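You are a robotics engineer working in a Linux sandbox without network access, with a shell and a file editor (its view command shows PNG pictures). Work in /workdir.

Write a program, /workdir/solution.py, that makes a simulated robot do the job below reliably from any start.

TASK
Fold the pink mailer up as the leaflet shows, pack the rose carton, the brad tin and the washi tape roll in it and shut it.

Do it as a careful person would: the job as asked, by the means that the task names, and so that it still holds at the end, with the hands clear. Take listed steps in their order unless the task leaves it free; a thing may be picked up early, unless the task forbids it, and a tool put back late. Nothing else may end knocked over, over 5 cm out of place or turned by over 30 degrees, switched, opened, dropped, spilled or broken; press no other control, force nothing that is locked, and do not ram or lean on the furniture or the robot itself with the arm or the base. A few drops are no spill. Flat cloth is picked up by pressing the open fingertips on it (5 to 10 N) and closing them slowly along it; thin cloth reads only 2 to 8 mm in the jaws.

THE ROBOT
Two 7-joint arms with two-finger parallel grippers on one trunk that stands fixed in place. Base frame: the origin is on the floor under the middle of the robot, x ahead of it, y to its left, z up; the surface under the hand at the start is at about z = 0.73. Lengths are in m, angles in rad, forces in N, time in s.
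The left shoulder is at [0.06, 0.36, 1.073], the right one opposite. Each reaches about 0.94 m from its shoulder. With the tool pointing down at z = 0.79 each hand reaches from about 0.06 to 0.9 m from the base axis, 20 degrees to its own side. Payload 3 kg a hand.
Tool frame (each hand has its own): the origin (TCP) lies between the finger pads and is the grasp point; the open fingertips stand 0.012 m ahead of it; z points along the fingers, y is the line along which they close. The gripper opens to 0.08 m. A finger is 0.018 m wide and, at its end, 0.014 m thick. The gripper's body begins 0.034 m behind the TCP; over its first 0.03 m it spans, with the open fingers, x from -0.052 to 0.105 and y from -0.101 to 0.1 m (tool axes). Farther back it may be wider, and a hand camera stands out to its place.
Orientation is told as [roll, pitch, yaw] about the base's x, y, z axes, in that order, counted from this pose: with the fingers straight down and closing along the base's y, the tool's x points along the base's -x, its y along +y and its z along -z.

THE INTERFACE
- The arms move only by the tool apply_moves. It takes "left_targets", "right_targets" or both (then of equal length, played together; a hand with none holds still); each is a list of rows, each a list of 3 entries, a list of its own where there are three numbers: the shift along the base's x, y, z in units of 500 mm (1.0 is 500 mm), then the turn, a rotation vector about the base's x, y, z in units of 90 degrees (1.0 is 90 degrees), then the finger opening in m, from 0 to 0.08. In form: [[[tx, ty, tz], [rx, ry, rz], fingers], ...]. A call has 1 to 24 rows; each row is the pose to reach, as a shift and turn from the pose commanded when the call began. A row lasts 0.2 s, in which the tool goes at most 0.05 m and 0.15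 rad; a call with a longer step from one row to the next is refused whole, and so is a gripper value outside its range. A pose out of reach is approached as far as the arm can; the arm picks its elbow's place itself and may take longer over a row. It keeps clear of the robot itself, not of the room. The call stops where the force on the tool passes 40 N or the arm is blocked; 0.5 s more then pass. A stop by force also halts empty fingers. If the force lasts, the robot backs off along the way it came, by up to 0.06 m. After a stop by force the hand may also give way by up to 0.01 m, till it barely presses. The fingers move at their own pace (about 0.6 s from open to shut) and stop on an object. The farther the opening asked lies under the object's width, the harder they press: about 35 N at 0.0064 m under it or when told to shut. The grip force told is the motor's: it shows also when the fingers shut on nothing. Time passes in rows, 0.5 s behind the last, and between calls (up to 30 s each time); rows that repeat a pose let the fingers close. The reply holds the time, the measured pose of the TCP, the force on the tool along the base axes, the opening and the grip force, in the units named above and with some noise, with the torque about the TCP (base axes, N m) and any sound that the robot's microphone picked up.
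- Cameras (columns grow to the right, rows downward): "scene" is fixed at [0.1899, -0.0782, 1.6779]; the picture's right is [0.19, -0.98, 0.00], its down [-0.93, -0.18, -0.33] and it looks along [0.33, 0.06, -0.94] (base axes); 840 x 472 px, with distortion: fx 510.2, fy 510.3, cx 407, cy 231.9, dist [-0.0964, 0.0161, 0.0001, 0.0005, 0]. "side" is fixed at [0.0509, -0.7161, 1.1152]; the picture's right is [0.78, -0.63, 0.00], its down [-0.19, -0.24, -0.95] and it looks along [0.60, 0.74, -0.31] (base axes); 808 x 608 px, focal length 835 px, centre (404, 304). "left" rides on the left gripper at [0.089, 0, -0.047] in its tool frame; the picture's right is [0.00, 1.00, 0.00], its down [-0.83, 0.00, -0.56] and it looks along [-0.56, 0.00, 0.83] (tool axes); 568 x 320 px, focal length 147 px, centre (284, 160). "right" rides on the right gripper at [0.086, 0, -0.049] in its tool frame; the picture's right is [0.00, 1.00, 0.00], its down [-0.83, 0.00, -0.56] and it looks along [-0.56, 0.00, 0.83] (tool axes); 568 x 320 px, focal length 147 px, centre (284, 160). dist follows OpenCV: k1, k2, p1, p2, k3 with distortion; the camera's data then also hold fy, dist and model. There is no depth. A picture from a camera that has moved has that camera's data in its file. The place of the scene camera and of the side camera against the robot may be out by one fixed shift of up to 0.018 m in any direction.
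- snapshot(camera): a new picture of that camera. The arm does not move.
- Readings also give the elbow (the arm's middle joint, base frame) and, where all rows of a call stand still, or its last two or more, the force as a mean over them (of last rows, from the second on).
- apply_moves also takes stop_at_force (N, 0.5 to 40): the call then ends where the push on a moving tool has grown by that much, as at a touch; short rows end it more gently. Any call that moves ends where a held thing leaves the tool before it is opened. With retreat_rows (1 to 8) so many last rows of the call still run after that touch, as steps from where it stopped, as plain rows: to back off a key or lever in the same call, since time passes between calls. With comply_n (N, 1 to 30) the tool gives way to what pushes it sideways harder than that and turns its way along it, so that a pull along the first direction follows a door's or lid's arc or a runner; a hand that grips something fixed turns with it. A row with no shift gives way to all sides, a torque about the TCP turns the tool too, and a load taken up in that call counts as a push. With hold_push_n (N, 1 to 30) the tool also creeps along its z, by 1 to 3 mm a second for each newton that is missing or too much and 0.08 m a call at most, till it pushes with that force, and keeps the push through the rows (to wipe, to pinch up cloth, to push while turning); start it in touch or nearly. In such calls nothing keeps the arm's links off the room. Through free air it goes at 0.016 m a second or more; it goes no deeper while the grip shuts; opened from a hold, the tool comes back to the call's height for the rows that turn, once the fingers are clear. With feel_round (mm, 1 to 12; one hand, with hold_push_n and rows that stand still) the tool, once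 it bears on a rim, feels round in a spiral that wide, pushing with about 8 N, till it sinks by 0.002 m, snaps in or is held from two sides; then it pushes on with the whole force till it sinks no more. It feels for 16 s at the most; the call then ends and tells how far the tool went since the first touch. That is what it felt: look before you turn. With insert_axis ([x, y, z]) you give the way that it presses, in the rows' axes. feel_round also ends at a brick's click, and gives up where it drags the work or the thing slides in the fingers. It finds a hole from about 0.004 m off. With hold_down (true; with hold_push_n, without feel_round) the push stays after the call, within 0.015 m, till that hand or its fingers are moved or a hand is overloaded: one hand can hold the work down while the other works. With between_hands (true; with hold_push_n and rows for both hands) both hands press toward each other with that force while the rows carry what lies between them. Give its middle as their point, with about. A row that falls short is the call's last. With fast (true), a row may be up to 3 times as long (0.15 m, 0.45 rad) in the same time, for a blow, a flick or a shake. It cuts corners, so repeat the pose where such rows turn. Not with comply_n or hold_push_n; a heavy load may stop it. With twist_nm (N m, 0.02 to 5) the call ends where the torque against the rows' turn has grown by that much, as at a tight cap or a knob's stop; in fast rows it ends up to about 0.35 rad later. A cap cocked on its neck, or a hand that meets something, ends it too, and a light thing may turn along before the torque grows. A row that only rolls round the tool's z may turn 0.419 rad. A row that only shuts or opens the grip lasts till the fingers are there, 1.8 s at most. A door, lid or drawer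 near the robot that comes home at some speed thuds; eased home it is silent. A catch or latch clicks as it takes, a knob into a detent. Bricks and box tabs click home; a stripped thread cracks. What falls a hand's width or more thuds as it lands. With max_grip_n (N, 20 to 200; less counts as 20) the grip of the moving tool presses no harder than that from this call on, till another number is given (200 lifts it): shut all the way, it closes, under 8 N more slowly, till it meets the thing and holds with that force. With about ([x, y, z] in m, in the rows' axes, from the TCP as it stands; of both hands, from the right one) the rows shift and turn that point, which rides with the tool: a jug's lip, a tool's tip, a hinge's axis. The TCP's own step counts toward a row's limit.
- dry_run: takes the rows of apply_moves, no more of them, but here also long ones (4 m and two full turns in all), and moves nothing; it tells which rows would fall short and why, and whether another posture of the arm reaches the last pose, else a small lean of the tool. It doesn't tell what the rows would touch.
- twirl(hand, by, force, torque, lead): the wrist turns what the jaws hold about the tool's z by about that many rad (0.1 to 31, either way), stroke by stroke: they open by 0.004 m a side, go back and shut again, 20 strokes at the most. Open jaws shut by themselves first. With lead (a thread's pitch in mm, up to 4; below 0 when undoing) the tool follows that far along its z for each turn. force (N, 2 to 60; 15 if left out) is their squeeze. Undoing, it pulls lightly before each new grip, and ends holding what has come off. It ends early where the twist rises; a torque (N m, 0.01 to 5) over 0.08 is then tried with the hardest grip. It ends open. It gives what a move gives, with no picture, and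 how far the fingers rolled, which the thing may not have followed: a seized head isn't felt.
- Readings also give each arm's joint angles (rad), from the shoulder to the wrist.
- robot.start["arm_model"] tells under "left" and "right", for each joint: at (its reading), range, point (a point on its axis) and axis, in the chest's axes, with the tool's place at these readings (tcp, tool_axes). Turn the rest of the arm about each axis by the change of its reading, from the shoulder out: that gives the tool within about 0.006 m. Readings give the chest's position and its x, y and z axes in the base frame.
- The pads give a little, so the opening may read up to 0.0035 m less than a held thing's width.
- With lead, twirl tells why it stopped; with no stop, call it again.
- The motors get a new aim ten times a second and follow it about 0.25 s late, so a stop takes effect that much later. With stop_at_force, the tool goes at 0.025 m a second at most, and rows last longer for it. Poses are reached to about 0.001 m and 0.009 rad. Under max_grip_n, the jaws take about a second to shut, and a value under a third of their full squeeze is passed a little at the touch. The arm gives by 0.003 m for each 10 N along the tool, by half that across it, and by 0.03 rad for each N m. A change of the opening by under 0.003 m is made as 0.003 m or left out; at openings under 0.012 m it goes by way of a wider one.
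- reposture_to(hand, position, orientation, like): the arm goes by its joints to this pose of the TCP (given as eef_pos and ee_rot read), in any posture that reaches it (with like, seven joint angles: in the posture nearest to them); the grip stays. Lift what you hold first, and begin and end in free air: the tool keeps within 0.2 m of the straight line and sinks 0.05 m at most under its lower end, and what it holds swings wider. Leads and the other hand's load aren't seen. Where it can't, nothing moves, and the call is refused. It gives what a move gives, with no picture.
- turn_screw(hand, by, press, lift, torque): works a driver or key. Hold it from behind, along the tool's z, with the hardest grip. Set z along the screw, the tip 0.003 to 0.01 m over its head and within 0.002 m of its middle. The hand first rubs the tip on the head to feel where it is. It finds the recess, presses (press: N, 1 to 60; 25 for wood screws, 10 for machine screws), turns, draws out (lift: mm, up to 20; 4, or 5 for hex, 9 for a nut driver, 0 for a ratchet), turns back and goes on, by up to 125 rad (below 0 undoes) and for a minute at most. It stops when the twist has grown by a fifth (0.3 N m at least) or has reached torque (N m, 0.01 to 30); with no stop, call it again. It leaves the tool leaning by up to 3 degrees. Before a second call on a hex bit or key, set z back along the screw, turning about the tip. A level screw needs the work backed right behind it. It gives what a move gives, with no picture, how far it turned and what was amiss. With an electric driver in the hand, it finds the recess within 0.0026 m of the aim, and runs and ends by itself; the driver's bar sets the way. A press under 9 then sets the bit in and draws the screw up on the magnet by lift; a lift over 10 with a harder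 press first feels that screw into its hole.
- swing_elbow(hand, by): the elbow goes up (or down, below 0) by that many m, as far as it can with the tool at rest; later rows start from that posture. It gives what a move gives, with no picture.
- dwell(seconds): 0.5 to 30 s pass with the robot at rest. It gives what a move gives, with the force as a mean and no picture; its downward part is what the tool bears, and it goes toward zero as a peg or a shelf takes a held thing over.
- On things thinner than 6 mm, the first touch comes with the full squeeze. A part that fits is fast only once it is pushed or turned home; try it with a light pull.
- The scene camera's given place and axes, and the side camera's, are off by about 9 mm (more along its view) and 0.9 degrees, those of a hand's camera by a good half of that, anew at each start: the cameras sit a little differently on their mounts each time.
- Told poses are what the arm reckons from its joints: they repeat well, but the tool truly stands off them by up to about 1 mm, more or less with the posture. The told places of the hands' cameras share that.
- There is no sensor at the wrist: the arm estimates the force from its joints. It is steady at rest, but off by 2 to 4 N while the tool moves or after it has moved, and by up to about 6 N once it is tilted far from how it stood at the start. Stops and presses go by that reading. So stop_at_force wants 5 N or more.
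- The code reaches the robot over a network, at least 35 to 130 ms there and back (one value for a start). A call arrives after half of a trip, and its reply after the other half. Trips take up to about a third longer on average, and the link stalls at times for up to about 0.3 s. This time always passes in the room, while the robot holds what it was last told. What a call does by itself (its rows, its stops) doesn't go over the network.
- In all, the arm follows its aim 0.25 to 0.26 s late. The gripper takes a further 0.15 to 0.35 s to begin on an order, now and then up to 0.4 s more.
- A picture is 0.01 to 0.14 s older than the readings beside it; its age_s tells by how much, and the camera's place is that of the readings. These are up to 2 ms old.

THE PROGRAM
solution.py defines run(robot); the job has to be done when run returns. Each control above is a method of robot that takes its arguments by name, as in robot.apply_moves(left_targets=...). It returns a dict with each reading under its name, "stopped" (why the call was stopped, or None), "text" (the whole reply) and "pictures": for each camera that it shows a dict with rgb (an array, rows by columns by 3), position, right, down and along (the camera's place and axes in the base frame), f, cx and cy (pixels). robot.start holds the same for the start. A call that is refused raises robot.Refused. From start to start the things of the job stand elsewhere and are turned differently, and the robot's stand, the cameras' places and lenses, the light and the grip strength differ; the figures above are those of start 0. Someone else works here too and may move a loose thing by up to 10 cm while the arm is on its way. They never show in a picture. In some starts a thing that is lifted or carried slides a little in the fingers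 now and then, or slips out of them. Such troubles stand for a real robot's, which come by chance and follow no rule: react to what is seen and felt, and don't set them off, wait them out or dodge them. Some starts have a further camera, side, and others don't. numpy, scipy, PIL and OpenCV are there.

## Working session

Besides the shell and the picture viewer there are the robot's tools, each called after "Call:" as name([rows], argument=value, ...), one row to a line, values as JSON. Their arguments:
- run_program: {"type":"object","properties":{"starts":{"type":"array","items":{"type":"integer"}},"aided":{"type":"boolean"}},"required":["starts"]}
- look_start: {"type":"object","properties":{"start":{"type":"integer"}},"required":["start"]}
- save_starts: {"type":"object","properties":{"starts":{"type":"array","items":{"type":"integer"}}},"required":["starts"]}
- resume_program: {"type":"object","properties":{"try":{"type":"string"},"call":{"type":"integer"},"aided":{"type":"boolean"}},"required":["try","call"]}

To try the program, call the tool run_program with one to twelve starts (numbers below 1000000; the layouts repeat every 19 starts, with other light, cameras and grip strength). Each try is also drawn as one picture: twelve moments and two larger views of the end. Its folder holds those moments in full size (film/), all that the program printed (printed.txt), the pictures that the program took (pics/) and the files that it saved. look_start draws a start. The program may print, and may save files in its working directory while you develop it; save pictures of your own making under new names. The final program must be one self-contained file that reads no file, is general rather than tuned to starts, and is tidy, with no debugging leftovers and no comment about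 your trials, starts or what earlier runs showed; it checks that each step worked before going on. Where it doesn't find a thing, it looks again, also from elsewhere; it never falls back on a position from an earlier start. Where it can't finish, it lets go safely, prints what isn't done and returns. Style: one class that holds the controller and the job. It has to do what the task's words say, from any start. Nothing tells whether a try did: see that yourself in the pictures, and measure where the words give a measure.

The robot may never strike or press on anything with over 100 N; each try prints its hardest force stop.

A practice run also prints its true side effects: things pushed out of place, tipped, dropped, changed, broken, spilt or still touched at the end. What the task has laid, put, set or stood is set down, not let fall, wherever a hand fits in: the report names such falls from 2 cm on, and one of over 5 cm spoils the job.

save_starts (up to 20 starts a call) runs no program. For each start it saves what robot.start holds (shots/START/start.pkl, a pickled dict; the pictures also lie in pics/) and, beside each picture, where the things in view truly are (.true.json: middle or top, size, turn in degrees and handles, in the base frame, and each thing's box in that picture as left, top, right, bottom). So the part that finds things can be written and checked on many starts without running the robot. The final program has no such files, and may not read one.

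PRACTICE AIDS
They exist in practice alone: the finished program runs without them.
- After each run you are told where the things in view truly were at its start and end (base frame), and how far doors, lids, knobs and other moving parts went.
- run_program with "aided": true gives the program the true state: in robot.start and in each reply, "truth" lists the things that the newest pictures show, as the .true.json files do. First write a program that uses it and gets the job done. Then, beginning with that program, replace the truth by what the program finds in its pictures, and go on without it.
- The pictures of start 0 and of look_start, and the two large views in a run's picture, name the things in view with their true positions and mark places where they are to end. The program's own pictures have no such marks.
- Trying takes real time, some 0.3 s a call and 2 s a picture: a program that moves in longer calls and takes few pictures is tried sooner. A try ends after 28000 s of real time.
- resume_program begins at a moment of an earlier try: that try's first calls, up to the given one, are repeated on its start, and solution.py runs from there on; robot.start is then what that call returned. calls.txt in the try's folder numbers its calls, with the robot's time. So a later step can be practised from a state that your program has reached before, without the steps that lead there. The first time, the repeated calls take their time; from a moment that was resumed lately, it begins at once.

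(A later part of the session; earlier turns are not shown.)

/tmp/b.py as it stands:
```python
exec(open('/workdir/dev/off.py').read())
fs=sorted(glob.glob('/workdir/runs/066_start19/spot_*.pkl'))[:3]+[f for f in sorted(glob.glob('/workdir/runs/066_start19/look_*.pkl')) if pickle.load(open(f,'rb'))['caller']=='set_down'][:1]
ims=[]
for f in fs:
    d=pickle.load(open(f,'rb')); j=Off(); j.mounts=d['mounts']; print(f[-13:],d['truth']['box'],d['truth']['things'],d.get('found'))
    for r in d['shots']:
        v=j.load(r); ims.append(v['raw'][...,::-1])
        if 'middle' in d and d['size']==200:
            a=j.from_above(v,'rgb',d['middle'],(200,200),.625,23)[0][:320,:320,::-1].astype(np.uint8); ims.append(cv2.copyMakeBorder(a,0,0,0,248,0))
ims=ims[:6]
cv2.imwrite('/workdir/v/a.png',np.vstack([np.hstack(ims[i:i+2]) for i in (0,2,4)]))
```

```bash
cd /workdir && cp -r src src_v11 && python3 dev/b.py final && cp solution.py /tmp/solution_v11_final.py && python3 -m pyflakes solution.py 2>&1 | head; wc solution.py; sed -n 1,470p solution.py
```

```text
python3.13: No module named pyflakes
 1678 10628 90483 solution.py
"""Fold the pink mailer as its leaflet shows, pack three things in it and shut it.

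Lengths are in mm and angles in degrees. The world frame is the robot's base frame with z = 0 on the table.
The box frame has its origin under the middle of the mailer's floor, X to its right and Y toward its lid.
A pose is a tuple of the TCP's place, the tool's axes and the opening of the jaws.
"""
import re
from collections import Counter
from contextlib import suppress

import cv2
import numpy as np
from scipy.spatial.transform import Rotation

TABLE_HEIGHT = 0.73
ATTEMPTS = 6
CELL = 1.5
GLOW = .3
TABLE_TINT = (.005, 0, -.05)
HANDS = ('left', 'right')
CAMERAS = ('left', 'right', 'scene')
SIDES = {-1: 'left', 1: 'right'}
WINGS = ('left wing', 'right wing')
DOWN = np.diag([-1., 1., -1.])
FLIP_X, FLIP_Y = np.diag([-1., 1., 1.]), np.diag([1., -1., 1.])
interp = np.interp


def vec(*values):
    return np.array(values, float)


def sin(degrees):
    return np.sin(np.radians(degrees))


def cos(degrees):
    return np.cos(np.radians(degrees))


def about(axis, degrees):
    cross = np.array([[0, -axis[2], axis[1]], [axis[2], 0, -axis[0]], [-axis[1], axis[0], 0]])
    return np.eye(3) + sin(degrees) * cross + (1 - cos(degrees)) * cross @ cross


def rx(degrees):
    return about((1, 0, 0), degrees)


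def ry(degrees):
    return about((0, 1, 0), degrees)


def rz(degrees):
    return about((0, 0, 1), degrees)


def turn_between(start, end):
    """The rotation vector, in rad, from one orientation to another."""
    return Rotation.from_matrix(end @ start.T).as_rotvec()


def wrap(degrees, period=360):
    return (degrees + period / 2) % period - period / 2


def sweep(start, end, step):
    """Evenly spaced values after start, up to end."""
    return list(np.linspace(start, end, int(abs(end - start) / step) + 2)[1:])


def touching(point, axes, spot, opening):
    """The pose that puts a spot of the hand, given in the tool frame, on a point."""
    return vec(*point) - axes @ vec(*spot), axes, opening


def shifted(pose, x=0., y=0., z=0.):
    return pose[0] + vec(x, y, z), pose[1], pose[2]


def drawn_back(pose, distance):
    return pose[0] - distance * pose[1][:, 2], pose[1], pose[2]


def settling(pose, depth):
    """Poses that come down to a surface ever more slowly, and end so far under it."""
    return [shifted(pose, z=height) for height in [40, 22, 12, 7, 4] + sweep(4, -depth, .45)]


def jaws(pose, *openings):
    """The same pose with each of these openings."""
    return [(pose[0], pose[1], opening) for opening in openings]


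def cut_pattern():
    """Each panel of the flat blank: its parent, a point on its crease, the way it extends, and its outline."""
    def flip(outline, x, y=1):
        return [(a * x, b * y) for a, b in outline]

    ear = [(80, 54), (126.3, 54.5), (126.3, 86), (102, 101.8), (80, 101.8)]
    wing = [(72, 108), (85, 112), (97, 120), (107, 132), (115, 150), (115, 181.5), (72, 198)]
    tuck = [(68, 204), (68, 232), (62, 244), (50, 250)]
    inner = [(143, 48), (194, 46), (194, 8), (197, 8)]
    panels = {
        'floor': (None, None, None, [(-83.2, -51.5), (83.2, -51.5), (83.2, 51.5), (-83.2, 51.5)]),
        'front': ('floor', (0, -51.5), (0, -1), [(-80, -51.5), (-80, -104), (80, -104), (80, -51.5)]),
        'back': ('floor', (0, 51.5), (0, 1), [(-80, 51.5), (-80, 104.4), (80, 104.4), (80, 51.5)]),
        'lid': ('back', (0, 104.4), (0, 1), [(-72, 104.4), (-72, 204), (72, 204), (72, 104.4)]),
        'tuck': ('lid', (0, 204), (0, 1), tuck + flip(tuck, -1)[::-1]),
    }
    for side, name in SIDES.items():
        for part, parent, crease, outline in (
                ('front ear', 'front', 80, flip(ear, 1, -1)),
                ('back ear', 'back', 80, ear),
                ('wing', 'lid', 72, wing),
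                ('outer', 'floor', 83.2, [(83.2, -52), (136.2, -52), (136.2, 52), (83.2, 52)]),
                ('top', f'{name} outer', 136.2, [(136.2, -50), (143, -49), (143, 49), (136.2, 50)]),
                ('inner', f'{name} top', 143, inner + flip(inner, 1, -1)[::-1])):
            panels[f'{name} {part}'] = (parent, (side * crease, 0), (side, 0), flip(outline, side))
    return panels


PANELS = cut_pattern()
CARD, BOARD, THICK = 3., 6., 20.5
SIDE_CHAIN = (53, 6.8, 51)
LID_CHAIN = (53, 99.6, 46)
THINGS = {'rose carton': (54, 40), 'brad tin': (44, 44), 'washi tape roll': (44, 44)}
# Where each thing comes down in the box, where it is slid to, and the offset and tilt of the grip on it.
STOWING = {
    'rose carton': {'over': (-21, 14), 'goal': (-23, 20), 'grip': (-8, 8)},
    'brad tin': {'over': (22, 16), 'goal': (23, 26), 'grip': (-3, 8)},
    'washi tape roll': {'over': (4, -23), 'goal': (5, -14), 'grip': (-5, 0)},
}


def panel_frames(folds):
    """For each panel, the rotation and shift that take it from the flat blank to these fold angles."""
    frames = {'floor': (np.eye(3), np.zeros(3))}
    for name, (parent, crease, way, _) in PANELS.items():
        if parent:
            turn, pivot = about((way[1], -way[0], 0), folds.get(name, 0)), vec(*crease, CARD / 2)
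            axes, shift = frames[parent]
            frames[name] = (axes @ turn, shift + axes @ (pivot - turn @ pivot))
    return frames


def on_panel(name, folds, point):
    axes, shift = panel_frames(folds)[name]
    return axes @ vec(*point) + shift


def chain_end(lengths, angles, tilt=90, below=0., squeeze=0.):
    """Where a fingertip bears on the end of a chain of panels, as (outward, up) from the chain's first crease.

    The finger leans by tilt; its tip lies so far below the card's end and presses into it by squeeze."""
    point, heading = vec(0, CARD / 2), 0
    for length, angle in zip(lengths, angles):
        heading += angle
        point = point + length * vec(cos(heading), sin(heading))
    along, finger = vec(cos(heading), sin(heading)), max(heading, 90 - tilt)
    return point + CARD / 2 * vec(along[1], -along[0]) - below * vec(cos(finger), sin(finger)) - squeeze * along


class MailerPacker:
    """Drives both arms, keeps track of the mailer in the cameras, and does the job step by step."""

    def __init__(self, robot):
        self.robot = robot
        self.reading = robot.start
        self.arms = robot.start['arm_model']
        self.chest = vec(*robot.start['chest position'])
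        self.aim = {hand: self.measured(hand) for hand in HANDS}
        self.mounts = {camera: np.zeros(6) for camera in CAMERAS}
        self.gains = {}
        self.box = None
        self.folds = {name: 0. for name in PANELS if name != 'floor'}
        self.holder = None
        self.grip_box = None
        self.grip_angle = None
        self.anchor = None
        self.pressing = None
        self.clicked = False
        self.laden = False
        self.swept = set()
        self.locked = set()
        self.lid_home = False
        self.obstacles = None
        self.board = None
        self.things = {}
        self.dropped = None
        self.packed = set()
        self.pattern, self.rim = self.sample_pattern()

    # ------------------------------------------------------------------ arm control

    def measured(self, hand):
        place = (vec(*self.reading[f'{hand}_eef_pos']) - vec(0, 0, TABLE_HEIGHT)) * 1000
        axes = Rotation.from_euler('xyz', self.reading[f'{hand}_ee_rot']).as_matrix() @ DOWN
        return place, axes, self.reading[f'{hand}_opening'] * 1000

    def force(self, hand):
        return vec(*self.reading[f'{hand}_ft_force'])

    def relax(self, *hands):
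        """Note that these hands are now told to stay where they are."""
        for hand in hands:
            self.aim[hand] = self.measured(hand)[:2] + self.aim[hand][2:]

    def world(self, pose, side=1, box=None):
        """A pose in the box frame, mirrored for the box's left side, in the world frame."""
        x, y, yaw = self.box if box is None else box
        place, axes, opening = pose
        if side < 0:
            place, axes = FLIP_X @ place, FLIP_X @ axes @ FLIP_Y
        return vec(x, y, 0) + rz(yaw) @ place, rz(yaw) @ axes, opening

    def plan_rows(self, paths, step, turn_step):
        """Cut the hands' paths into rows that are short enough."""
        rows, last = [], {hand: self.aim[hand] for hand in paths}
        for poses in zip(*paths.values()):
            goal = dict(zip(paths, poses))
            turns = {hand: turn_between(last[hand][1], goal[hand][1]) for hand in paths}
            count = max(int(max(np.linalg.norm(goal[hand][0] - last[hand][0]) / step,
                                np.degrees(np.linalg.norm(turns[hand])) / turn_step)) + 1 for hand in paths)
            for share in np.arange(1, count + 1) / count:
                rows.append({hand: (last[hand][0] + share * (goal[hand][0] - last[hand][0]),
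                                    Rotation.from_rotvec(share * turns[hand]).as_matrix() @ last[hand][1],
                                    goal[hand][2]) for hand in paths})
            last = goal
        return rows

    def move(self, paths, step=45, turn_step=8, leeway=16, **options):
        """Take one or both hands through lists of world poses. Raises where an arm is stopped or falls short."""
        rows, resumed = self.plan_rows(paths, step, turn_step), 0
        while rows:
            batch = rows[:-(-len(rows) // -(-len(rows) // 24))]
            targets = {f'{hand}_targets': [
                [((row[hand][0] - self.aim[hand][0]) / 500).tolist(),
                 (turn_between(self.aim[hand][1], row[hand][1]) / (np.pi / 2)).tolist(),
                 float(np.clip(row[hand][2], 0, 80)) / 1000] for row in batch] for hand in batch[0]}
            self.reading = self.robot.apply_moves(**targets, **options)
            self.aim.update(batch[-1])
            self.clicked |= 'click' in self.reading['text']
            stopped = self.reading['stopped']
            if not stopped:
                rows = rows[len(batch):]
                if any(np.linalg.norm(self.measured(hand)[0] - self.aim[hand][0]) > leeway for hand in batch[0]):
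                    raise RuntimeError('an arm fell short of its aim')
                continue
            wanted = dict(self.aim)
            self.relax(*HANDS)
            row = re.search(r'row (\d+)', stopped)
            rest = rows[int(row.group(1)) - 1 if row else len(batch) - 1:]
            # Card that slides out from between the pads ends a call, and so does a jolt to a hand that bears down.
            slid = 'left the tool' in stopped and not self.laden
            jolted = f'({self.pressing} hand): the force' in stopped and all(
                hand != self.pressing and np.linalg.norm(self.aim[hand][0] - rest[0][hand][0]) < 8 for hand in rest[0])
            resumed += 1 if slid else 3
            if not (slid or jolted) or resumed > 10:
                raise RuntimeError(stopped)
            if jolted:
                self.bear_down(self.pressing, self.aim[self.pressing][2])
            hands = [hand for hand in HANDS if hand != self.pressing]
            rows = self.plan_rows({hand: [r.get(hand, wanted[hand]) for r in rest] for hand in hands}, step, turn_step)

    def go(self, hand, poses, side=1, **options):
        """Take one hand through poses in the box frame."""
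        self.move({hand: [self.world(pose, side) for pose in poses]}, **options)

    def lift(self, hand, height, **options):
        self.move({hand: [shifted(self.aim[hand], z=height)]}, **options)

    def creep(self, hand, step, wanted, count):
        """Repeat a small step till the hand reads this force against it. Tells whether it does."""
        against = -step / np.linalg.norm(step)
        for _ in range(count):
            if self.force(hand) @ against < wanted:
                self.move({hand: [shifted(self.aim[hand], *step)]})
        return self.force(hand) @ against >= wanted

    def lower(self, hand, pose):
        """Go down gently to a world pose, and tell how far above it something stopped the hand."""
        with suppress(RuntimeError):
            self.move({hand: [pose]}, step=5, stop_at_force=8)
        return self.aim[hand][0][2] - pose[0][2]

    def press_down(self, hand, wanted, reach, step=1.):
        return self.creep(hand, vec(0, 0, -step), wanted, int(reach / step))

    def bear_down(self, hand, opening):
        """Let a hand push down by itself, and keep that push while the other hand works."""
        self.pressing = hand
        self.move({hand: jaws(self.aim[hand], opening) * 7}, hold_push_n=14, hold_down=True)

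    def arm_at(self, hand, joints):
        """The TCP, the tool's axes, and a point and the axis of each joint, at these joint angles."""
        model = self.arms[hand]
        turn, shift, points, axes = np.eye(3), self.chest.copy(), [], []
        for point, axis, angle in zip(np.array(model['point']), np.array(model['axis']), joints - model['at']):
            axis = axis / np.linalg.norm(axis)
            points.append(turn @ point + shift)
            axes.append(turn @ axis)
            joint = about(axis, np.degrees(angle))
            shift, turn = shift + turn @ (point - joint @ point), turn @ joint
        tool = Rotation.from_matrix(np.transpose(model['tool_axes'])).as_matrix()
        return turn @ model['tcp'] + shift, turn @ tool, np.array(points), np.array(axes)

    def elbow_swing(self, hand, joints):
        """How far the elbow is swung outward from above the line from shoulder to wrist."""
        points = self.arm_at(hand, joints)[2]
        line = (points[5] - points[0]) / np.linalg.norm(points[5] - points[0])
        up = vec(0, 0, 1) - line * line[2]
        out = np.cross(up, line) * (1 if hand == 'left' else -1)
        return np.degrees(np.arctan2((points[3] - points[0]) @ out, (points[3] - points[0]) @ up))

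    def joints_for(self, hand, place, axes, swing):
        """Joint angles for a TCP pose in the base frame, with the elbow swung out, found from a plain posture."""
        joints = vec(.1, .4, 0, 2.2, 0, .6, 0)
        first_place, first_axes = self.arm_at(hand, joints)[:2]
        first_swing, turn = self.elbow_swing(hand, joints), turn_between(first_axes, axes)
        for share in np.arange(1, 9) / 8:
            goal_place = first_place + share * (place - first_place)
            goal_axes = Rotation.from_rotvec(share * turn).as_matrix() @ first_axes
            goal_swing = first_swing + min(1, 2 * share) * (swing - first_swing)
            for _ in range(25):
                tcp, tool, points, hinges = self.arm_at(hand, joints)
                now = self.elbow_swing(hand, joints)
                error = np.r_[goal_place - tcp, .3 * turn_between(tool, goal_axes), .003 * (goal_swing - now)]
                if np.linalg.norm(error) < (3e-4 if share == 1 else 5e-3):
                    break
                slope = [30 * (self.elbow_swing(hand, joints + 1e-4 * unit) - now) for unit in np.eye(7)[:4]]
                jacobian = np.vstack([np.cross(hinges, tcp - points).T, .3 * hinges.T, slope + [0, 0, 0]])
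                change = jacobian.T @ np.linalg.solve(jacobian @ jacobian.T + 1e-4 * np.eye(7), error)
                joints = joints + change * min(1, .3 / np.abs(change).max())
        middle = np.mean(self.arms[hand]['range'][6])
        joints[6] = middle + wrap(joints[6] - middle, 2 * np.pi)
        return joints

    def swing_to(self, hand, pose, swing=45):
        """Go through free air to a world pose, with the elbow out so that the forearms keep apart."""
        place = pose[0] / 1000 + vec(0, 0, TABLE_HEIGHT)
        try:
            self.reading = self.robot.reposture_to(
                hand=hand, position=place.tolist(),
                orientation=Rotation.from_matrix(pose[1] @ DOWN).as_euler('xyz').tolist(),
                like=self.joints_for(hand, place, pose[1], swing).tolist())
        except self.robot.Refused:
            self.move({hand: [pose]}, step=30)
            return
        self.relax(hand)
        if self.reading['stopped']:
            self.relax(*HANDS)
            raise RuntimeError(self.reading['stopped'])
        self.move({hand: [pose]})

    # ------------------------------------------------------------------ pictures

    def picture(self, camera):
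        """A new picture, with its camera's place, colour maps, and a mask of what the hands leave in view."""
        shot = self.robot.snapshot(camera=camera)['pictures'][camera]
        view = {
            'camera': camera, 'rgb': cv2.GaussianBlur(shot['rgb'].astype(np.float32), (0, 0), .7),
            'place': (vec(*shot['position']) - vec(0, 0, TABLE_HEIGHT)) * 1000,
            'axes': np.array([shot['right'], shot['down'], shot['along']], float),
            'focal': vec(shot['f'], shot.get('fy', shot['f'])), 'middle': vec(shot['cx'], shot['cy']) - .5,
            'lens': shot.get('dist'), 'hands': {hand: self.measured(hand) for hand in HANDS},
        }
        view['open'] = self.hand_mask(view)
        rgb = self.balanced(view)
        red, green, blue = np.log(rgb + 8).transpose(2, 0, 1)
        warm, cool = red - green, blue - green
        pink = np.clip((np.minimum(warm, .75 * warm + 2.5 * cool) + .02) / .16, 0, 1) * (cool < .1 + .5 * warm)
        return {**view, 'rgb': rgb, 'warm': warm, 'cool': cool, 'pink': pink, 'rosy': rgb @ np.float32([1, -2.5, 1.5])}

    def balanced(self, view):
        """A picture without its camera's colour cast, which is learnt from the table in that camera's first one."""
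        camera, rgb = view['camera'], view['rgb']
        if camera not in self.gains:
            table, seen, _ = self.from_above(view, 'rgb', (615, -100), (370, 800), 10)
            colour = np.log(table[seen] + 8)
            self.gains[camera] = np.exp(TABLE_TINT - np.median(colour - colour[:, 1:2], 0)).astype(np.float32)
        return np.where(rgb.min(2, keepdims=True) > 240, rgb, (rgb + 8) * self.gains[camera] - 8)

    def camera_pose(self, view, mounts=None):
        correction = (mounts or self.mounts)[view['camera']]
        axes = Rotation.from_rotvec(correction[3:], degrees=True).as_matrix() @ view['axes']
        return view['place'] + correction[:3] @ view['axes'], axes

    def project(self, view, points, mounts=None):
        """The pixels of world points, and their depths."""
        place, axes = self.camera_pose(view, mounts)
        local = (points - place) @ axes.T
        flat = local[..., :2] / np.maximum(local[..., 2:], 1)
        if view['lens'] is not None:
            k1, k2, _, _, k3 = view['lens']
            square = np.minimum((flat ** 2).sum(-1, keepdims=True), 1.5)
            flat = flat * (1 + k1 * square + k2 * square ** 2 + k3 * square ** 3)
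        return view['middle'] + view['focal'] * flat, local[..., 2]

    @staticmethod
    def sample(image, pixels):
        pixels = np.clip(pixels, -1e4, 1e4).astype(np.float32)
        return cv2.remap(image, pixels[..., 0], pixels[..., 1], cv2.INTER_LINEAR)

    def hand_mask(self, view):
        mask = np.ones(view['rgb'].shape[:2], np.float32)
        for hand, (place, axes, opening) in view['hands'].items():
            blocks = [((-34, -105, -100), (34, 105, -31))]
            for sign in (-1, 1):
                blocks += [((-12, sign * (opening / 2 - 3), -12), (12, sign * (opening / 2 + 20), 15)),
                           ((-14, sign * (opening / 2 - 3), -34), (14, sign * (opening / 2 + 30), -8))]
            if hand != view['camera']:
                blocks += [((-58, -55, -330), (55, 55, -56)), ((30, -22, -92), (115, 22, -36))]
            for low, high in blocks:
                points = np.stack(np.meshgrid(*np.linspace(low, high, 5).T), -1).reshape(-1, 3)
                pixels, depth = self.project(view, points @ axes.T + place)
                if (depth > 15).sum() > 2:
                    cv2.fillConvexPoly(mask, cv2.convexHull(pixels[depth > 15].astype(np.int32)), 0)
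        return mask

    def from_above(self, view, key, middle, size, cell, height=0.):
        """One of a picture's maps on a level plane (rows along y, columns along x), and where it is seen."""
        xs, ys = (middle[i] + cell * np.arange(-int(size[i] / 2 / cell), int(size[i] / 2 / cell) + 1) for i in (0, 1))
        grid = np.dstack([*np.meshgrid(xs, ys), np.full((len(ys), len(xs)), height)])
        pixels, depth = self.project(view, grid)
        return self.sample(view[key], pixels), (self.sample(view['open'], pixels) > .99) & (depth > 20), grid

    def vantage(self, hand, middle, apart=125, height=200, turn=0):
        """A pose from which a hand's camera looks in at a place from that hand's side."""
        sign = 1 if hand == 'left' else -1
        heading = rz(sign * (90 + turn))
        place = vec(middle[0], middle[1] + sign * apart, height) + heading @ vec(50, 0, 0)
        return place, heading @ ry(13) @ rz(180) @ DOWN, 80

    # ------------------------------------------------------------------ the mailer's model in pictures

    @staticmethod
    def sample_pattern():
        """A map of the flat blank by panel number, and points along the panels' rims with their outward normals."""
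        pattern, rim = np.zeros((600, 600), np.uint8), []
        for number, (_, _, _, outline) in enumerate(PANELS.values()):
            corners = np.array(outline, float)
            cv2.fillPoly(pattern, [np.round(corners + 300).astype(np.int32)], number + 1)
            way = np.sign(cv2.contourArea(corners.astype(np.float32), True))
            for start, end in zip(corners, np.roll(corners, -1, 0)):
                length = np.linalg.norm(end - start)
                normal, count = way * vec(end[1] - start[1], start[0] - end[0]) / length, int(length / 5) + 1
                rim += [(number, *(start + (end - start) * (i + .5) / count), *normal) for i in range(count)]
        rim = np.array(rim)
        numbers = rim[:, 0].astype(int)
        beyond = np.round(rim[:, 1:3] + 1.4 * rim[:, 3:5] + 300).astype(int)
        names = list(PANELS)
        joined = [other > 0 and (PANELS[names[own]][0] == names[other - 1] or PANELS[names[other - 1]][0] == names[own])
                  for own, other in zip(numbers, pattern[beyond[:, 1], beyond[:, 0]])]
        return pattern, {'panel': numbers, 'point': np.c_[rim[:, 1:3], np.full(len(rim), CARD / 2)],
                         'normal': np.c_[rim[:, 3:5], np.zeros(len(rim))], 'crease': np.array(joined)}

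    @staticmethod
    def placed_panels(box, folds):
        frames, heading = panel_frames(folds).values(), rz(box[2])
        return (np.array([heading @ axes for axes, _ in frames]),
                np.array([heading @ shift for _, shift in frames]) + vec(box[0], box[1], 0))

    def silhouette(self, view, panels, shrink=1):
        numbers = self.rim['panel']
        points = np.einsum('nij,nj->ni', panels[0][numbers], self.rim['point']) + panels[1][numbers]
        pixels, depth = self.project(view, points)
        pixels = (np.clip((pixels + .5) / shrink - .5, -2000, 2000) * 8).astype(np.int32)
        mask = np.zeros([size // shrink for size in view['pink'].shape], np.uint8)
        for number in range(len(PANELS)):
```

```bash
cd /workdir && sed -n 470,900p /tmp/solution_v11_final.py
```

```text
        for number in range(len(PANELS)):
            outline = pixels[(numbers == number) & (depth > 10)]
            if len(outline) > 2:
                cv2.fillPoly(mask, [outline], 1, shift=3)
        return mask

    def search_shape(self, views, loose, stray):
        """Bring the model's silhouette over the pink of the pictures, by trying shifts and fold angles."""
        votes = [cv2.resize((2 * view['pink'] - 1) * view['open'], None, fx=.5, fy=.5, interpolation=cv2.INTER_AREA)
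                 for view in views]
        expected = dict(self.folds)

        def score(box, folds):
            panels = self.placed_panels(box, folds)
            cover = sum(vote[self.silhouette(view, panels, 2) > 0].sum() for view, vote in zip(views, votes))
            return cover - sum(.6 * abs(folds[name] - expected[name]) for name in loose)

        if stray > 32:
            shifts = [vec(x, y, turn) for x in range(-120, 121, 24) for y in range(-120, 121, 24)
                      for turn in range(-45, 46, 15)]
            self.box = self.box + max(shifts, key=lambda shift: score(self.box + shift, self.folds))
        best = score(self.box, self.folds)
        for size in [size for size in (32, 16, 8, 4, 2) if size <= stray] or [0]:
            for _ in range(8 if size else 0):
                trials = [self.box + sign * size * step for step in np.diag([1, 1, .4]) for sign in (-1, 1)]
                scores = [score(box, self.folds) for box in trials]
                if max(scores) <= best:
                    break
                best, self.box = max(scores), trials[int(np.argmax(scores))]
            if size == 8 and 'back' in loose and 'lid' in loose:
                shapes = [{**self.folds, 'back': a, 'lid': b} for a in range(0, 91, 9) for b in range(-54, 91, 9)]
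                self.folds = max([self.folds] + shapes, key=lambda folds: score(self.box, folds))
                best = score(self.box, self.folds)
            for name in loose if size <= 8 else ():
                angles = self.folds[name] + vec(-7, -3, 3, 7)
                if size in (8, 0) or size == stray:
                    angles = np.r_[angles, np.arange(-60 if name == 'lid' else 0, 116, 8)]
                for angle in angles:
                    trial = score(self.box, {**self.folds, name: angle})
                    if trial > best:
                        best, self.folds[name] = trial, angle

    def visible_rim(self, view, panels):
        """The rim points at which a picture should change from pink to something else."""
        numbers, eye = self.rim['panel'], self.camera_pose(view)[0]
        eyes = np.einsum('nji,nj->ni', panels[0], eye - panels[1])
        sight = eyes[numbers] - self.rim['point']
        sight /= np.linalg.norm(sight, axis=1, keepdims=True)
        facing = np.sign(sight[:, 2:]) * vec(0, 0, 1)
        toward = (sight * self.rim['normal']).sum(1, keepdims=True)
        round_fold = self.rim['normal'] * np.abs(sight[:, 2:]) - facing * toward
        round_fold /= np.linalg.norm(round_fold, axis=1, keepdims=True) + 1e-9
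        local = self.rim['point'] + CARD / 2 * np.where(self.rim['crease'][:, None], round_fold, facing)

        def placed(points):
            return np.einsum('nij,nj->ni', panels[0][numbers], points) + panels[1][numbers]

        points = placed(local)
        pixels, depth = self.project(view, points)
        tangent = self.project(view, placed(local + np.cross(vec(0, 0, 1), self.rim['normal'])))[0] - pixels
        outward = self.project(view, placed(local + self.rim['normal']))[0] - pixels
        normal = tangent[:, ::-1] * (1, -1) / (np.linalg.norm(tangent, axis=1, keepdims=True) + 1e-9)
        normal *= np.sign((normal * outward).sum(1, keepdims=True))
        seen = (depth > 25) & (np.abs(sight[:, 2]) > .12)
        for offset in (-4, 4):
            seen &= self.sample(view['open'], (pixels + offset * normal)[None])[0] > .99
        for number, (axes, shift, own_eye) in enumerate(zip(*panels, eyes)):
            ray = (points - shift) @ axes - own_eye
            share = (CARD / 2 - own_eye[2]) / np.where(np.abs(ray[:, 2]) < 1e-6, 1e-6, ray[:, 2])
            cells = np.clip(own_eye[:2] + share[:, None] * ray[:, :2] + 300.5, 0, 599).astype(int)
            seen &= ~((numbers != number) & (share > 0) & ((1 - share) * depth > 2.5)
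                      & (self.pattern[cells[:, 1], cells[:, 0]] == number + 1))
        mask = self.silhouette(view, panels)
        outline = self.sample(mask, (pixels + 3 * normal)[None])[0] == 0
        cut_face = ~self.rim['crease'] & (toward[:, 0] * CARD * view['focal'][0] > 1.2 * depth)
        keep = np.flatnonzero(seen & (outline | cut_face))
        return {'index': keep, 'local': local[keep], 'pixel': pixels[keep], 'normal': normal[keep],
                'weight': np.where(outline[keep], 1, .4)}

    def match_rim(self, view, panels, reach):
        """The visible rim points, each with the nearby place where the pink of the picture ends."""
        rim = self.visible_rim(view, panels)
        if not len(rim['index']):
            return None
        steps = np.arange(-reach - 2, reach + 2.1, .5)
        lines = rim['pixel'][:, None] + steps[:, None] * rim['normal'][:, None]
        along = rim['normal'][:, None, ::-1] * (1, -1)
        pink, rosy = (np.mean([self.sample(view[key], lines + i * along) for i in (-1, 0, 1)], 0)
                      for key in ('pink', 'rosy'))
        drop = pink[:, :-8] - np.minimum(pink[:, 8:], pink[:, 6:-2])
        slope = rosy[:, 2:-6] - rosy[:, 6:-2]
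        merit = np.clip(drop - .3, 0, .5) * np.clip(slope, 0, None) * np.exp(-.5 * (steps[4:-4] / reach) ** 2)
        best, each = np.clip(merit.argmax(1), 1, merit.shape[1] - 2), np.arange(len(merit))
        before, peak, after = (slope[each, best + i] for i in (-1, 0, 1))
        fine = np.clip((after - before) / np.maximum(2 * (2 * peak - before - after), 1e-3), -1.5, 1.5)
        rim['found'] = rim['pixel'] + (steps[4:-4][best] + .5 * fine - GLOW)[:, None] * rim['normal']
        rim['matched'] = merit[each, best] > .5
        return rim

    def fit_model(self, views, slack, cameras=(), reaches=(8, 5, 3, 2, 2)):
        """Fit the mailer's place, the folds named in slack and these cameras' mounts to the edges in pictures.

        Tells what share of the model's outline the hands' cameras found."""
        names = list(slack)

        def unpack(values):
            mounts = dict(zip(cameras, values[3 + len(names):].reshape(-1, 6)))
            return values[:3], {**self.folds, **dict(zip(names, values[3:]))}, {**self.mounts, **mounts}

        def misses(values):
            box, folds, mounts = unpack(values)
            axes, shifts = self.placed_panels(box, folds)
            parts = []
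            for view, rim in matches:
                numbers = self.rim['panel'][rim['index']]
                points = np.einsum('nij,nj->ni', axes[numbers], rim['local']) + shifts[numbers]
                parts.append(((self.project(view, points, mounts)[0] - rim['found']) * rim['normal']).sum(1))
            return np.concatenate(parts)

        values = np.concatenate([self.box, [self.folds[name] for name in names], *(self.mounts[c] for c in cameras)])
        prior = np.r_[values[:3 + len(names)], np.zeros(6 * len(cameras))]
        spread = np.r_[5, 5, 3, list(slack.values()), [6, 6, 6, .7, .7, .7] * len(cameras)]
        for reach in reaches:
            panels = self.placed_panels(self.box, self.folds)
            matches = [(view, rim) for view in views for rim in [self.match_rim(view, panels, reach)] if rim]
            if not matches:
                return 0.
            weight, matched = (np.concatenate([rim[key] for _, rim in matches]) for key in ('weight', 'matched'))
            near = np.concatenate([np.full(len(rim['index']), view['camera'] in HANDS) for view, rim in matches])
            miss = misses(values)
            jacobian = np.array([(misses(values + .05 * unit) - miss) / .05 for unit in np.eye(len(values))]).T
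            change = np.zeros(len(values))
            for cut in reach * vec(1.5, 1, .8, .7):
                trust = np.where(near, .5, 1) * weight * matched
                trust *= np.clip(1 - ((miss + jacobian @ change) / cut) ** 2, 0, 1) ** 2
                change = -np.linalg.solve((jacobian.T * trust) @ jacobian + np.diag(spread ** -2.),
                                          (jacobian.T * trust) @ miss + (values - prior) / spread ** 2)
            values = values + change
            self.box, self.folds, self.mounts = unpack(values)
        return (weight * near) @ (matched & (np.abs(miss + jacobian @ change) < 1.2)) / max(weight @ near, 1)

    def look(self, *loose, stray=8):
        """Measure the mailer with all cameras. The folds named may be far from what is expected.

        The search goes by the hands' cameras, and for the wings, which these see face on, by the scene camera too."""
        views = [self.picture(camera) for camera in CAMERAS]
        searched = views if set(WINGS) & set(loose) else views[:2]
        box, folds, fits = self.box, self.folds, []
        for reach in (stray, 32, 120):
            self.box, self.folds = box.copy(), dict(folds)
            self.search_shape(searched, loose, reach)
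            fits.append((self.fit_model(views, self.slack(loose)) - .05 * len(fits), self.box, self.folds))
            if fits[-1][0] > .68:
                break
        match, self.box, self.folds = max(fits, key=lambda fit: fit[0])
        if match < (.3 if self.holder else .43):
            self.box, self.folds = box, folds
            raise RuntimeError('the mailer is not seen as expected')

    def slack(self, loose):
        """How far each fold may be off: little while it is still flat or is locked in the box."""
        return {name: 10 if name in loose else 1 if self.fixed(name) or abs(angle) < 3 else 4
                for name, angle in self.folds.items()}

    def fixed(self, name):
        """Whether a latched side holds this fold square."""
        return any(name in ('front', 'back') or name.startswith(SIDES[side]) and 'wing' not in name
                   for side in self.locked)

    def note_latch(self, side):
        self.locked.add(side)
        self.folds.update({name: 90 for name in self.folds if self.fixed(name)}, front=89, back=88)

    # ------------------------------------------------------------------ finding the blank and the free table

    def footprint(self, yaw, cell):
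        half = int(290 / cell)
        mask = np.zeros((2 * half + 1, 2 * half + 1), np.float32)
        for _, _, _, outline in PANELS.values():
            corners = np.array(outline) @ rz(yaw)[:2, :2].T / cell + half
            cv2.fillPoly(mask, [np.round(corners).astype(np.int32)], 1)
        return mask

    def match_blank(self, views):
        """The place of the flat blank in these pictures, or None."""
        layers = [self.from_above(view, 'pink', (550, -50), (900, 1400), 8, CARD) for view in views]
        pink, grid = np.max([layer * seen for layer, seen, _ in layers], 0), layers[0][2]
        best, box = .55, None
        for yaw in range(-270, 90, 5):
            shape = self.footprint(yaw, 8)
            kernel = (2 * shape - cv2.dilate(shape, np.ones((7, 7)))) / shape.sum()
            _, score, _, (column, row) = cv2.minMaxLoc(cv2.filter2D(pink, -1, kernel, borderType=cv2.BORDER_CONSTANT))
            if score > best:
                best, box = score, vec(*grid[row, column, :2], yaw)
        return box

    def find_blank(self):
        """Find the flat blank, and learn from pictures of it how the hands' cameras truly sit."""
        self.move({hand: [(vec(480, -300 * side, 300), DOWN, 80)] for side, hand in SIDES.items()})
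        for middle in ((470, -130), (430, -250), (500, 0), (470, -130)):
            for hand in HANDS:
                self.swing_to(hand, self.vantage(hand, middle, 170, 300), 40)
            views = [self.picture(camera) for camera in CAMERAS]
            self.box = self.match_blank(views)
            if self.box is None:
                continue
            middle = self.world((vec(0, 45, 0), DOWN, 0))[0]
            middle[0] = np.clip(middle[0], 450, 540)
            for turn in (65, 0, -65):
                self.move({hand: [self.vantage(hand, middle, 130, 220, turn)] for hand in HANDS})
                views += [self.picture(hand) for hand in HANDS]
            self.mounts = {camera: np.zeros(6) for camera in CAMERAS}
            self.search_shape(views[3:], (), 16)
            if self.fit_model(views, {}, CAMERAS, (12, 8, 8, 5, 3, 2, 2)) > .75:
                self.map_table(views)
                return
        raise RuntimeError('the flat mailer was not found')

    def map_table(self, views):
        """Mark what is not bare table, by the vote of several pictures, and find the board with the things on it."""
        against, total, green = 0, 0, 0
        for view in views:
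            warm, seen, grid = self.from_above(view, 'warm', (550, -100), (800, 1500), 5)
            cool, light = (self.from_above(view, key, (550, -100), (800, 1500), 5)[0] for key in ('cool', 'rgb'))
            local = np.clip((grid - vec(*self.box[:2], 0)) @ rz(self.box[2]) + 300, 0, 599).astype(int)
            blank, around = (cv2.dilate(self.pattern, np.ones((size, size)))[local[..., 1], local[..., 0]] > 0
                             for size in (25, 70))
            table, light = around & ~blank & seen, light.sum(2)
            if table.sum() < 100:
                continue
            warm, cool = warm - np.median(warm[table]), cool - np.median(cool[table])
            other = (np.hypot(warm, cool) > .16) | (light < .35 * np.median(light[table]))
            against, total, green = against + (other & seen & ~blank), total + seen, green + (seen & (warm < -.2))
        self.obstacles = cv2.medianBlur((against > .55 * total).astype(np.uint8), 3), grid
        count, _, stats, middles = cv2.connectedComponentsWithStats((green > .5 * total).astype(np.uint8))
        if count > 1:
            self.board = grid[0, 0, :2] + 5 * middles[1 + stats[1:, cv2.CC_STAT_AREA].argmax()]

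    def free_spot(self, wish, near, far, left, right, nearest=440):
        """The place closest to the wish that has so much bare table before, behind, left and right of it."""
        blocked, grid = self.obstacles
        kernel = np.ones(((left + right) // 5 + 1, (near + far) // 5 + 1), np.float32)
        crowding = cv2.filter2D(blocked.astype(np.float32), -1, kernel, anchor=(near // 5, right // 5))
        offset = grid[..., :2] - wish
        cost = 4 * crowding + np.hypot(2 * offset[..., 0], offset[..., 1]) + 30 * np.maximum(offset[..., 0], 0)
        cost[(np.abs(grid[..., 1] - self.box[1]) > 300) | (grid[..., 0] < nearest)] = np.inf
        return grid[np.unravel_index(cost.argmin(), cost.shape)][:2]

    # ------------------------------------------------------------------ finding the three things

    def thing_scores(self, view, middle, size, height, top=THINGS['rose carton']):
        """For each thing and heading, a map of how well its top fits the picture on a level plane.

        The carton's top is the face of this size: its print is pale, and its other faces are lime green."""
        rgb, seen, grid = self.from_above(view, 'rgb', middle, (size, size), CELL, height)
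        colour = np.log(rgb + 8)
        warm, cool = colour[..., 0] - colour[..., 1], colour[..., 2] - colour[..., 1]
        slopes = [cv2.Sobel(cv2.GaussianBlur(colour, (0, 0), .7), -1, *order) / 8 for order in ((1, 0), (0, 1))]
        inside = cv2.erode(seen.astype(np.uint8), np.ones((5, 5)))
        x, y = np.meshgrid(*[CELL * np.arange(-25, 26)] * 2)
        radius, bearing = np.hypot(x, y), np.degrees(np.arctan2(y, x))

        def edges(heading):
            across, along = (np.linalg.norm(slopes[0] * cos(angle) + slopes[1] * sin(angle), axis=2)
                             for angle in (heading, heading + 90))
            return inside * across / (across + along + .05)

        def mean_under(image, shape):
            return cv2.filter2D(image.astype(np.float32), -1, (shape / shape.sum()).astype(np.float32),
                                borderType=cv2.BORDER_CONSTANT)

        def all_of(parts):
            return np.exp(np.mean(np.log(np.clip(parts, .02, None)), 0))

        def line(distance):
            return np.exp(-.5 * distance ** 2)

        ring = all_of([mean_under(edges(heading), line(radius - 22) * (np.abs(wrap(bearing - heading)) < 15))
                       for heading in range(0, 360, 30)])
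        purple = seen & (warm + cool > .2) & (np.minimum(warm, cool) > .02)
        pale = seen & (warm + cool < .2) & (np.abs(warm) < .17) & (cool > -.3)
        lime = seen & (cool < np.minimum(warm, -.1)) & (warm < .03)
        tint, (long, short) = lime | pale & (THICK not in top), vec(*top) / 2
        scores = {'washi tape roll': [(0, ring * mean_under(purple, line(radius - 19.5)))], 'rose carton': [],
                  'brad tin': [(0, ring * mean_under(pale, np.abs(radius - 18) < 1.5))]}
        for yaw in range(0, 180, 5):
            along, across = x * cos(yaw) + y * sin(yaw), y * cos(yaw) - x * sin(yaw)
            pairs = (edges(yaw), along, long, across, short / 2), (edges(yaw + 90), across, short, along, long / 2)
            outline = [mean_under(image, line(out - way * reach) * (np.abs(beside - part * length) < .9 * length))
                       for image, out, reach, beside, length in pairs for way in (-1, 1) for part in (-1, 1)]
            border = np.abs(np.minimum(long - np.abs(along), short - np.abs(across)) - 5) < 2
            scores['rose carton'].append((yaw, all_of(outline) * mean_under(tint, border)))
        return scores, grid

    def keep_room(self, place):
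        """Mark the room that the hand will need at a thing as taken."""
        if not self.inside(place):
            blocked, table = self.obstacles
            blocked[np.all(np.abs(table[..., :2] - place[:2] + (45, 0)) < (75, 25), 2)] = 1

    def spot_things(self, middle, size):
        """Note the place, heading and footing of each thing that the left hand's camera shows around a place."""
        view = self.picture('left')
        scores, grid = self.thing_scores(view, middle, size, CARD + THICK)
        green = self.from_above(view, 'warm', middle, (size, size), CELL, BOARD)[0] < -.12
        eye, free = self.camera_pose(view)[0], np.ones(green.shape)
        boxed = np.linalg.norm(grid[..., :2] - self.box[:2], axis=2) < 80
        for name, least in (('washi tape roll', .5), ('rose carton', .5), ('brad tin', .42)):
            allowed = free * boxed if name in self.packed else free
            yaw, score = max(scores[name], key=lambda pair: (pair[1] * allowed).max())
            score = score * allowed
            if score.max() > least:
                distance = np.linalg.norm(grid - grid[np.unravel_index(score.argmax(), score.shape)], axis=2)
                peak = np.clip(score - .85 * score.max(), 0, None) * (distance < 4)
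                place = np.tensordot(peak, grid, 2) / peak.sum()
                floor = CARD if self.inside(place) else BOARD * (green[np.abs(distance - 34) < 4].mean() > .3)
                place = eye + (place - eye) * (eye[2] - floor - THICK) / (eye[2] - place[2])
                self.things[name] = vec(*place[:2], yaw, floor)
                free = free * (distance > 34)
                self.keep_room(place)

    def spot_stance(self, middle, size):
        """The place and heading of the carton's upper face, whichever that is, and its size if it is seen at all."""
        view, fits = self.picture('left'), []
        length, width = THINGS['rose carton']
        for *top, height in ((length, width, THICK), (length, THICK, width), (width, THICK, length)):
            scores, grid = self.thing_scores(view, middle, size, CARD + height, top)
            fits += [(score.max(), *grid[np.unravel_index(score.argmax(), score.shape)][:2], yaw, top)
                     for yaw, score in scores['rose carton']]
        score, *place, top = max(fits)
        return (vec(*place), top) if score > .5 else (middle, [])

    # ------------------------------------------------------------------ moves that several steps share

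    def stand_back(self, *hands):
        """Take free hands up and out to where their cameras see the whole mailer."""
        low = {hand: self.aim[hand] for hand in hands if self.aim[hand][0][2] < 160}
        if low:
            self.move({hand: [shifted(pose, x=max(380 - pose[0][0], 0), z=165 - pose[0][2])]
                       for hand, pose in low.items()}, leeway=100)
        for hand in hands:
            self.swing_to(hand, self.vantage(hand, (max(self.box[0], 400), self.box[1])), 40)

    def pin_down(self, hand, pose, newtons, side=1):
        """Set the fingertips down at a pose and press."""
        self.anchor, unloaded = hand, self.force(hand)[2]
        self.go(hand, settling(pose, newtons / 10), side, step=30)
        if not self.press_down(hand, unloaded + newtons, 10):
            raise RuntimeError('the fingertips found nothing to press on')

    def feel_table(self, poses):
        """Touch down at world poses beside the blank. Tells for each hand how much higher than reckoned it lands."""
        self.move({hand: settling(pose, 1.2) for hand, pose in poses.items()}, step=30)
        heights = {hand: self.measured(hand)[0][2] - pose[0][2] for hand, pose in poses.items()}
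        if max(heights.values()) > 2.4:
            raise RuntimeError('a fingertip came down on something')
        return {hand: max(height, .2) for hand, height in heights.items()}

    def meet_edge(self, hand, pose, way):
        """Creep along the table against the card's edge, expected at a pose, and correct the box's place by it."""
        way = rz(self.box[2]) @ way
        goal = self.world(pose)
        self.move({hand: [shifted(goal, *(-distance * way)) for distance in (7, 5, 4)]}, step=2)
        if not self.creep(hand, .5 * way, 5 - self.force(hand) @ way, 24):
            raise RuntimeError('the finger did not meet the edge of the card')
        self.box[:2] += (self.aim[hand][0] - goal[0])[:2]

    def let_up(self, hand):
        if self.pressing == hand:
            self.pressing = None
            self.relax(hand)
        self.lift(hand, 18, step=4)

    def pinch(self, hand, pose, side=1):
        """Close the jaws on card in steps, and make sure that it is between them."""
        self.go(hand, jaws(pose, *np.arange(pose[2] - 13, 5, -13), 0, 0, 0), side)
        if not 1.5 < self.measured(hand)[2] < 6:
            raise RuntimeError('the jaws did not close on the card')

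    @staticmethod
    def front_grip(angle, opening=0):
        """The grip near the front wall's end that leaves the box's right side free."""
        return on_panel('front', {'front': angle}, (-55, -94.5, CARD / 2)), rx(90 - angle) @ ry(-28) @ DOWN, opening

    def move_holder(self, poses, **options):
        self.move({SIDES[-self.holder]: [self.world(pose, self.holder, self.grip_box) for pose in poses]}, **options)

    def lean_front(self, angle):
        self.move_holder([self.front_grip(a) for a in sweep(self.grip_angle, angle, 4)])
        self.folds['front'] = self.grip_angle = angle

    def hold_front(self, side):
        """Take the front wall with the hand that does not work on this side."""
        hand = SIDES[-side]
        if self.holder == side and self.measured(hand)[2] > 1.5:
            return
        if self.holder:
            self.stand_back(self.release_front())
        above = drawn_back(self.front_grip(min(self.folds['front'], 77), 40), 70)
        self.swing_to(hand, self.world(shifted(above, z=20), side), 55)
        self.look('front')
        entry, grip = self.front_grip(min(self.folds['front'], 78), 40), self.front_grip(self.folds['front'], 40)
        self.go(hand, [drawn_back(entry, 70), entry, grip], side, step=25)
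        self.pinch(hand, grip, side)
        self.holder, self.anchor, self.grip_box, self.grip_angle = side, hand, self.box.copy(), self.folds['front']

    def release_front(self):
        """Let go of the front wall where it will rest, and tell which hand is free now."""
        if not self.locked:
            self.lean_front(80)
        grip = self.front_grip(self.grip_angle, 30)
        self.move_holder([grip] * 3 + [shifted(grip, y=-15, z=55), (vec(-130, -30, 190), DOWN, 30)], step=30)
        hand, self.holder = SIDES[-self.holder], None
        return hand

    def carry(self, spot, yaw=-90):
        """Slide the mailer by its front wall to a spot, the free hand keeping it in view.

        Its left flap swings out wide in a turn, so it goes to the left only once it is turned."""
        start, held, grip = self.box.copy(), self.grip_box.copy(), self.front_grip(self.grip_angle)
        hand, worker = SIDES[-self.holder], SIDES[self.holder]
        way = vec(*(spot - start[:2]), wrap(yaw - start[2]))
        if np.abs(way).max() > 4:
            paths, turning = {hand: [], worker: []}, vec(way[0], min(way[1], 0), way[2])
            shares = sweep(0, 1, 1 / max(np.hypot(*turning[:2]) / 25, abs(way[2]) / 5, 1))
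            for shift in [share * turning for share in shares] + [way]:
                self.box = start + shift
                self.grip_box = self.box + rz(shift[2]) @ (held - start)
                paths[hand].append(self.world(grip, self.holder, self.grip_box))
                paths[worker].append(self.vantage(worker, self.box))
            self.move(paths, step=25)
```

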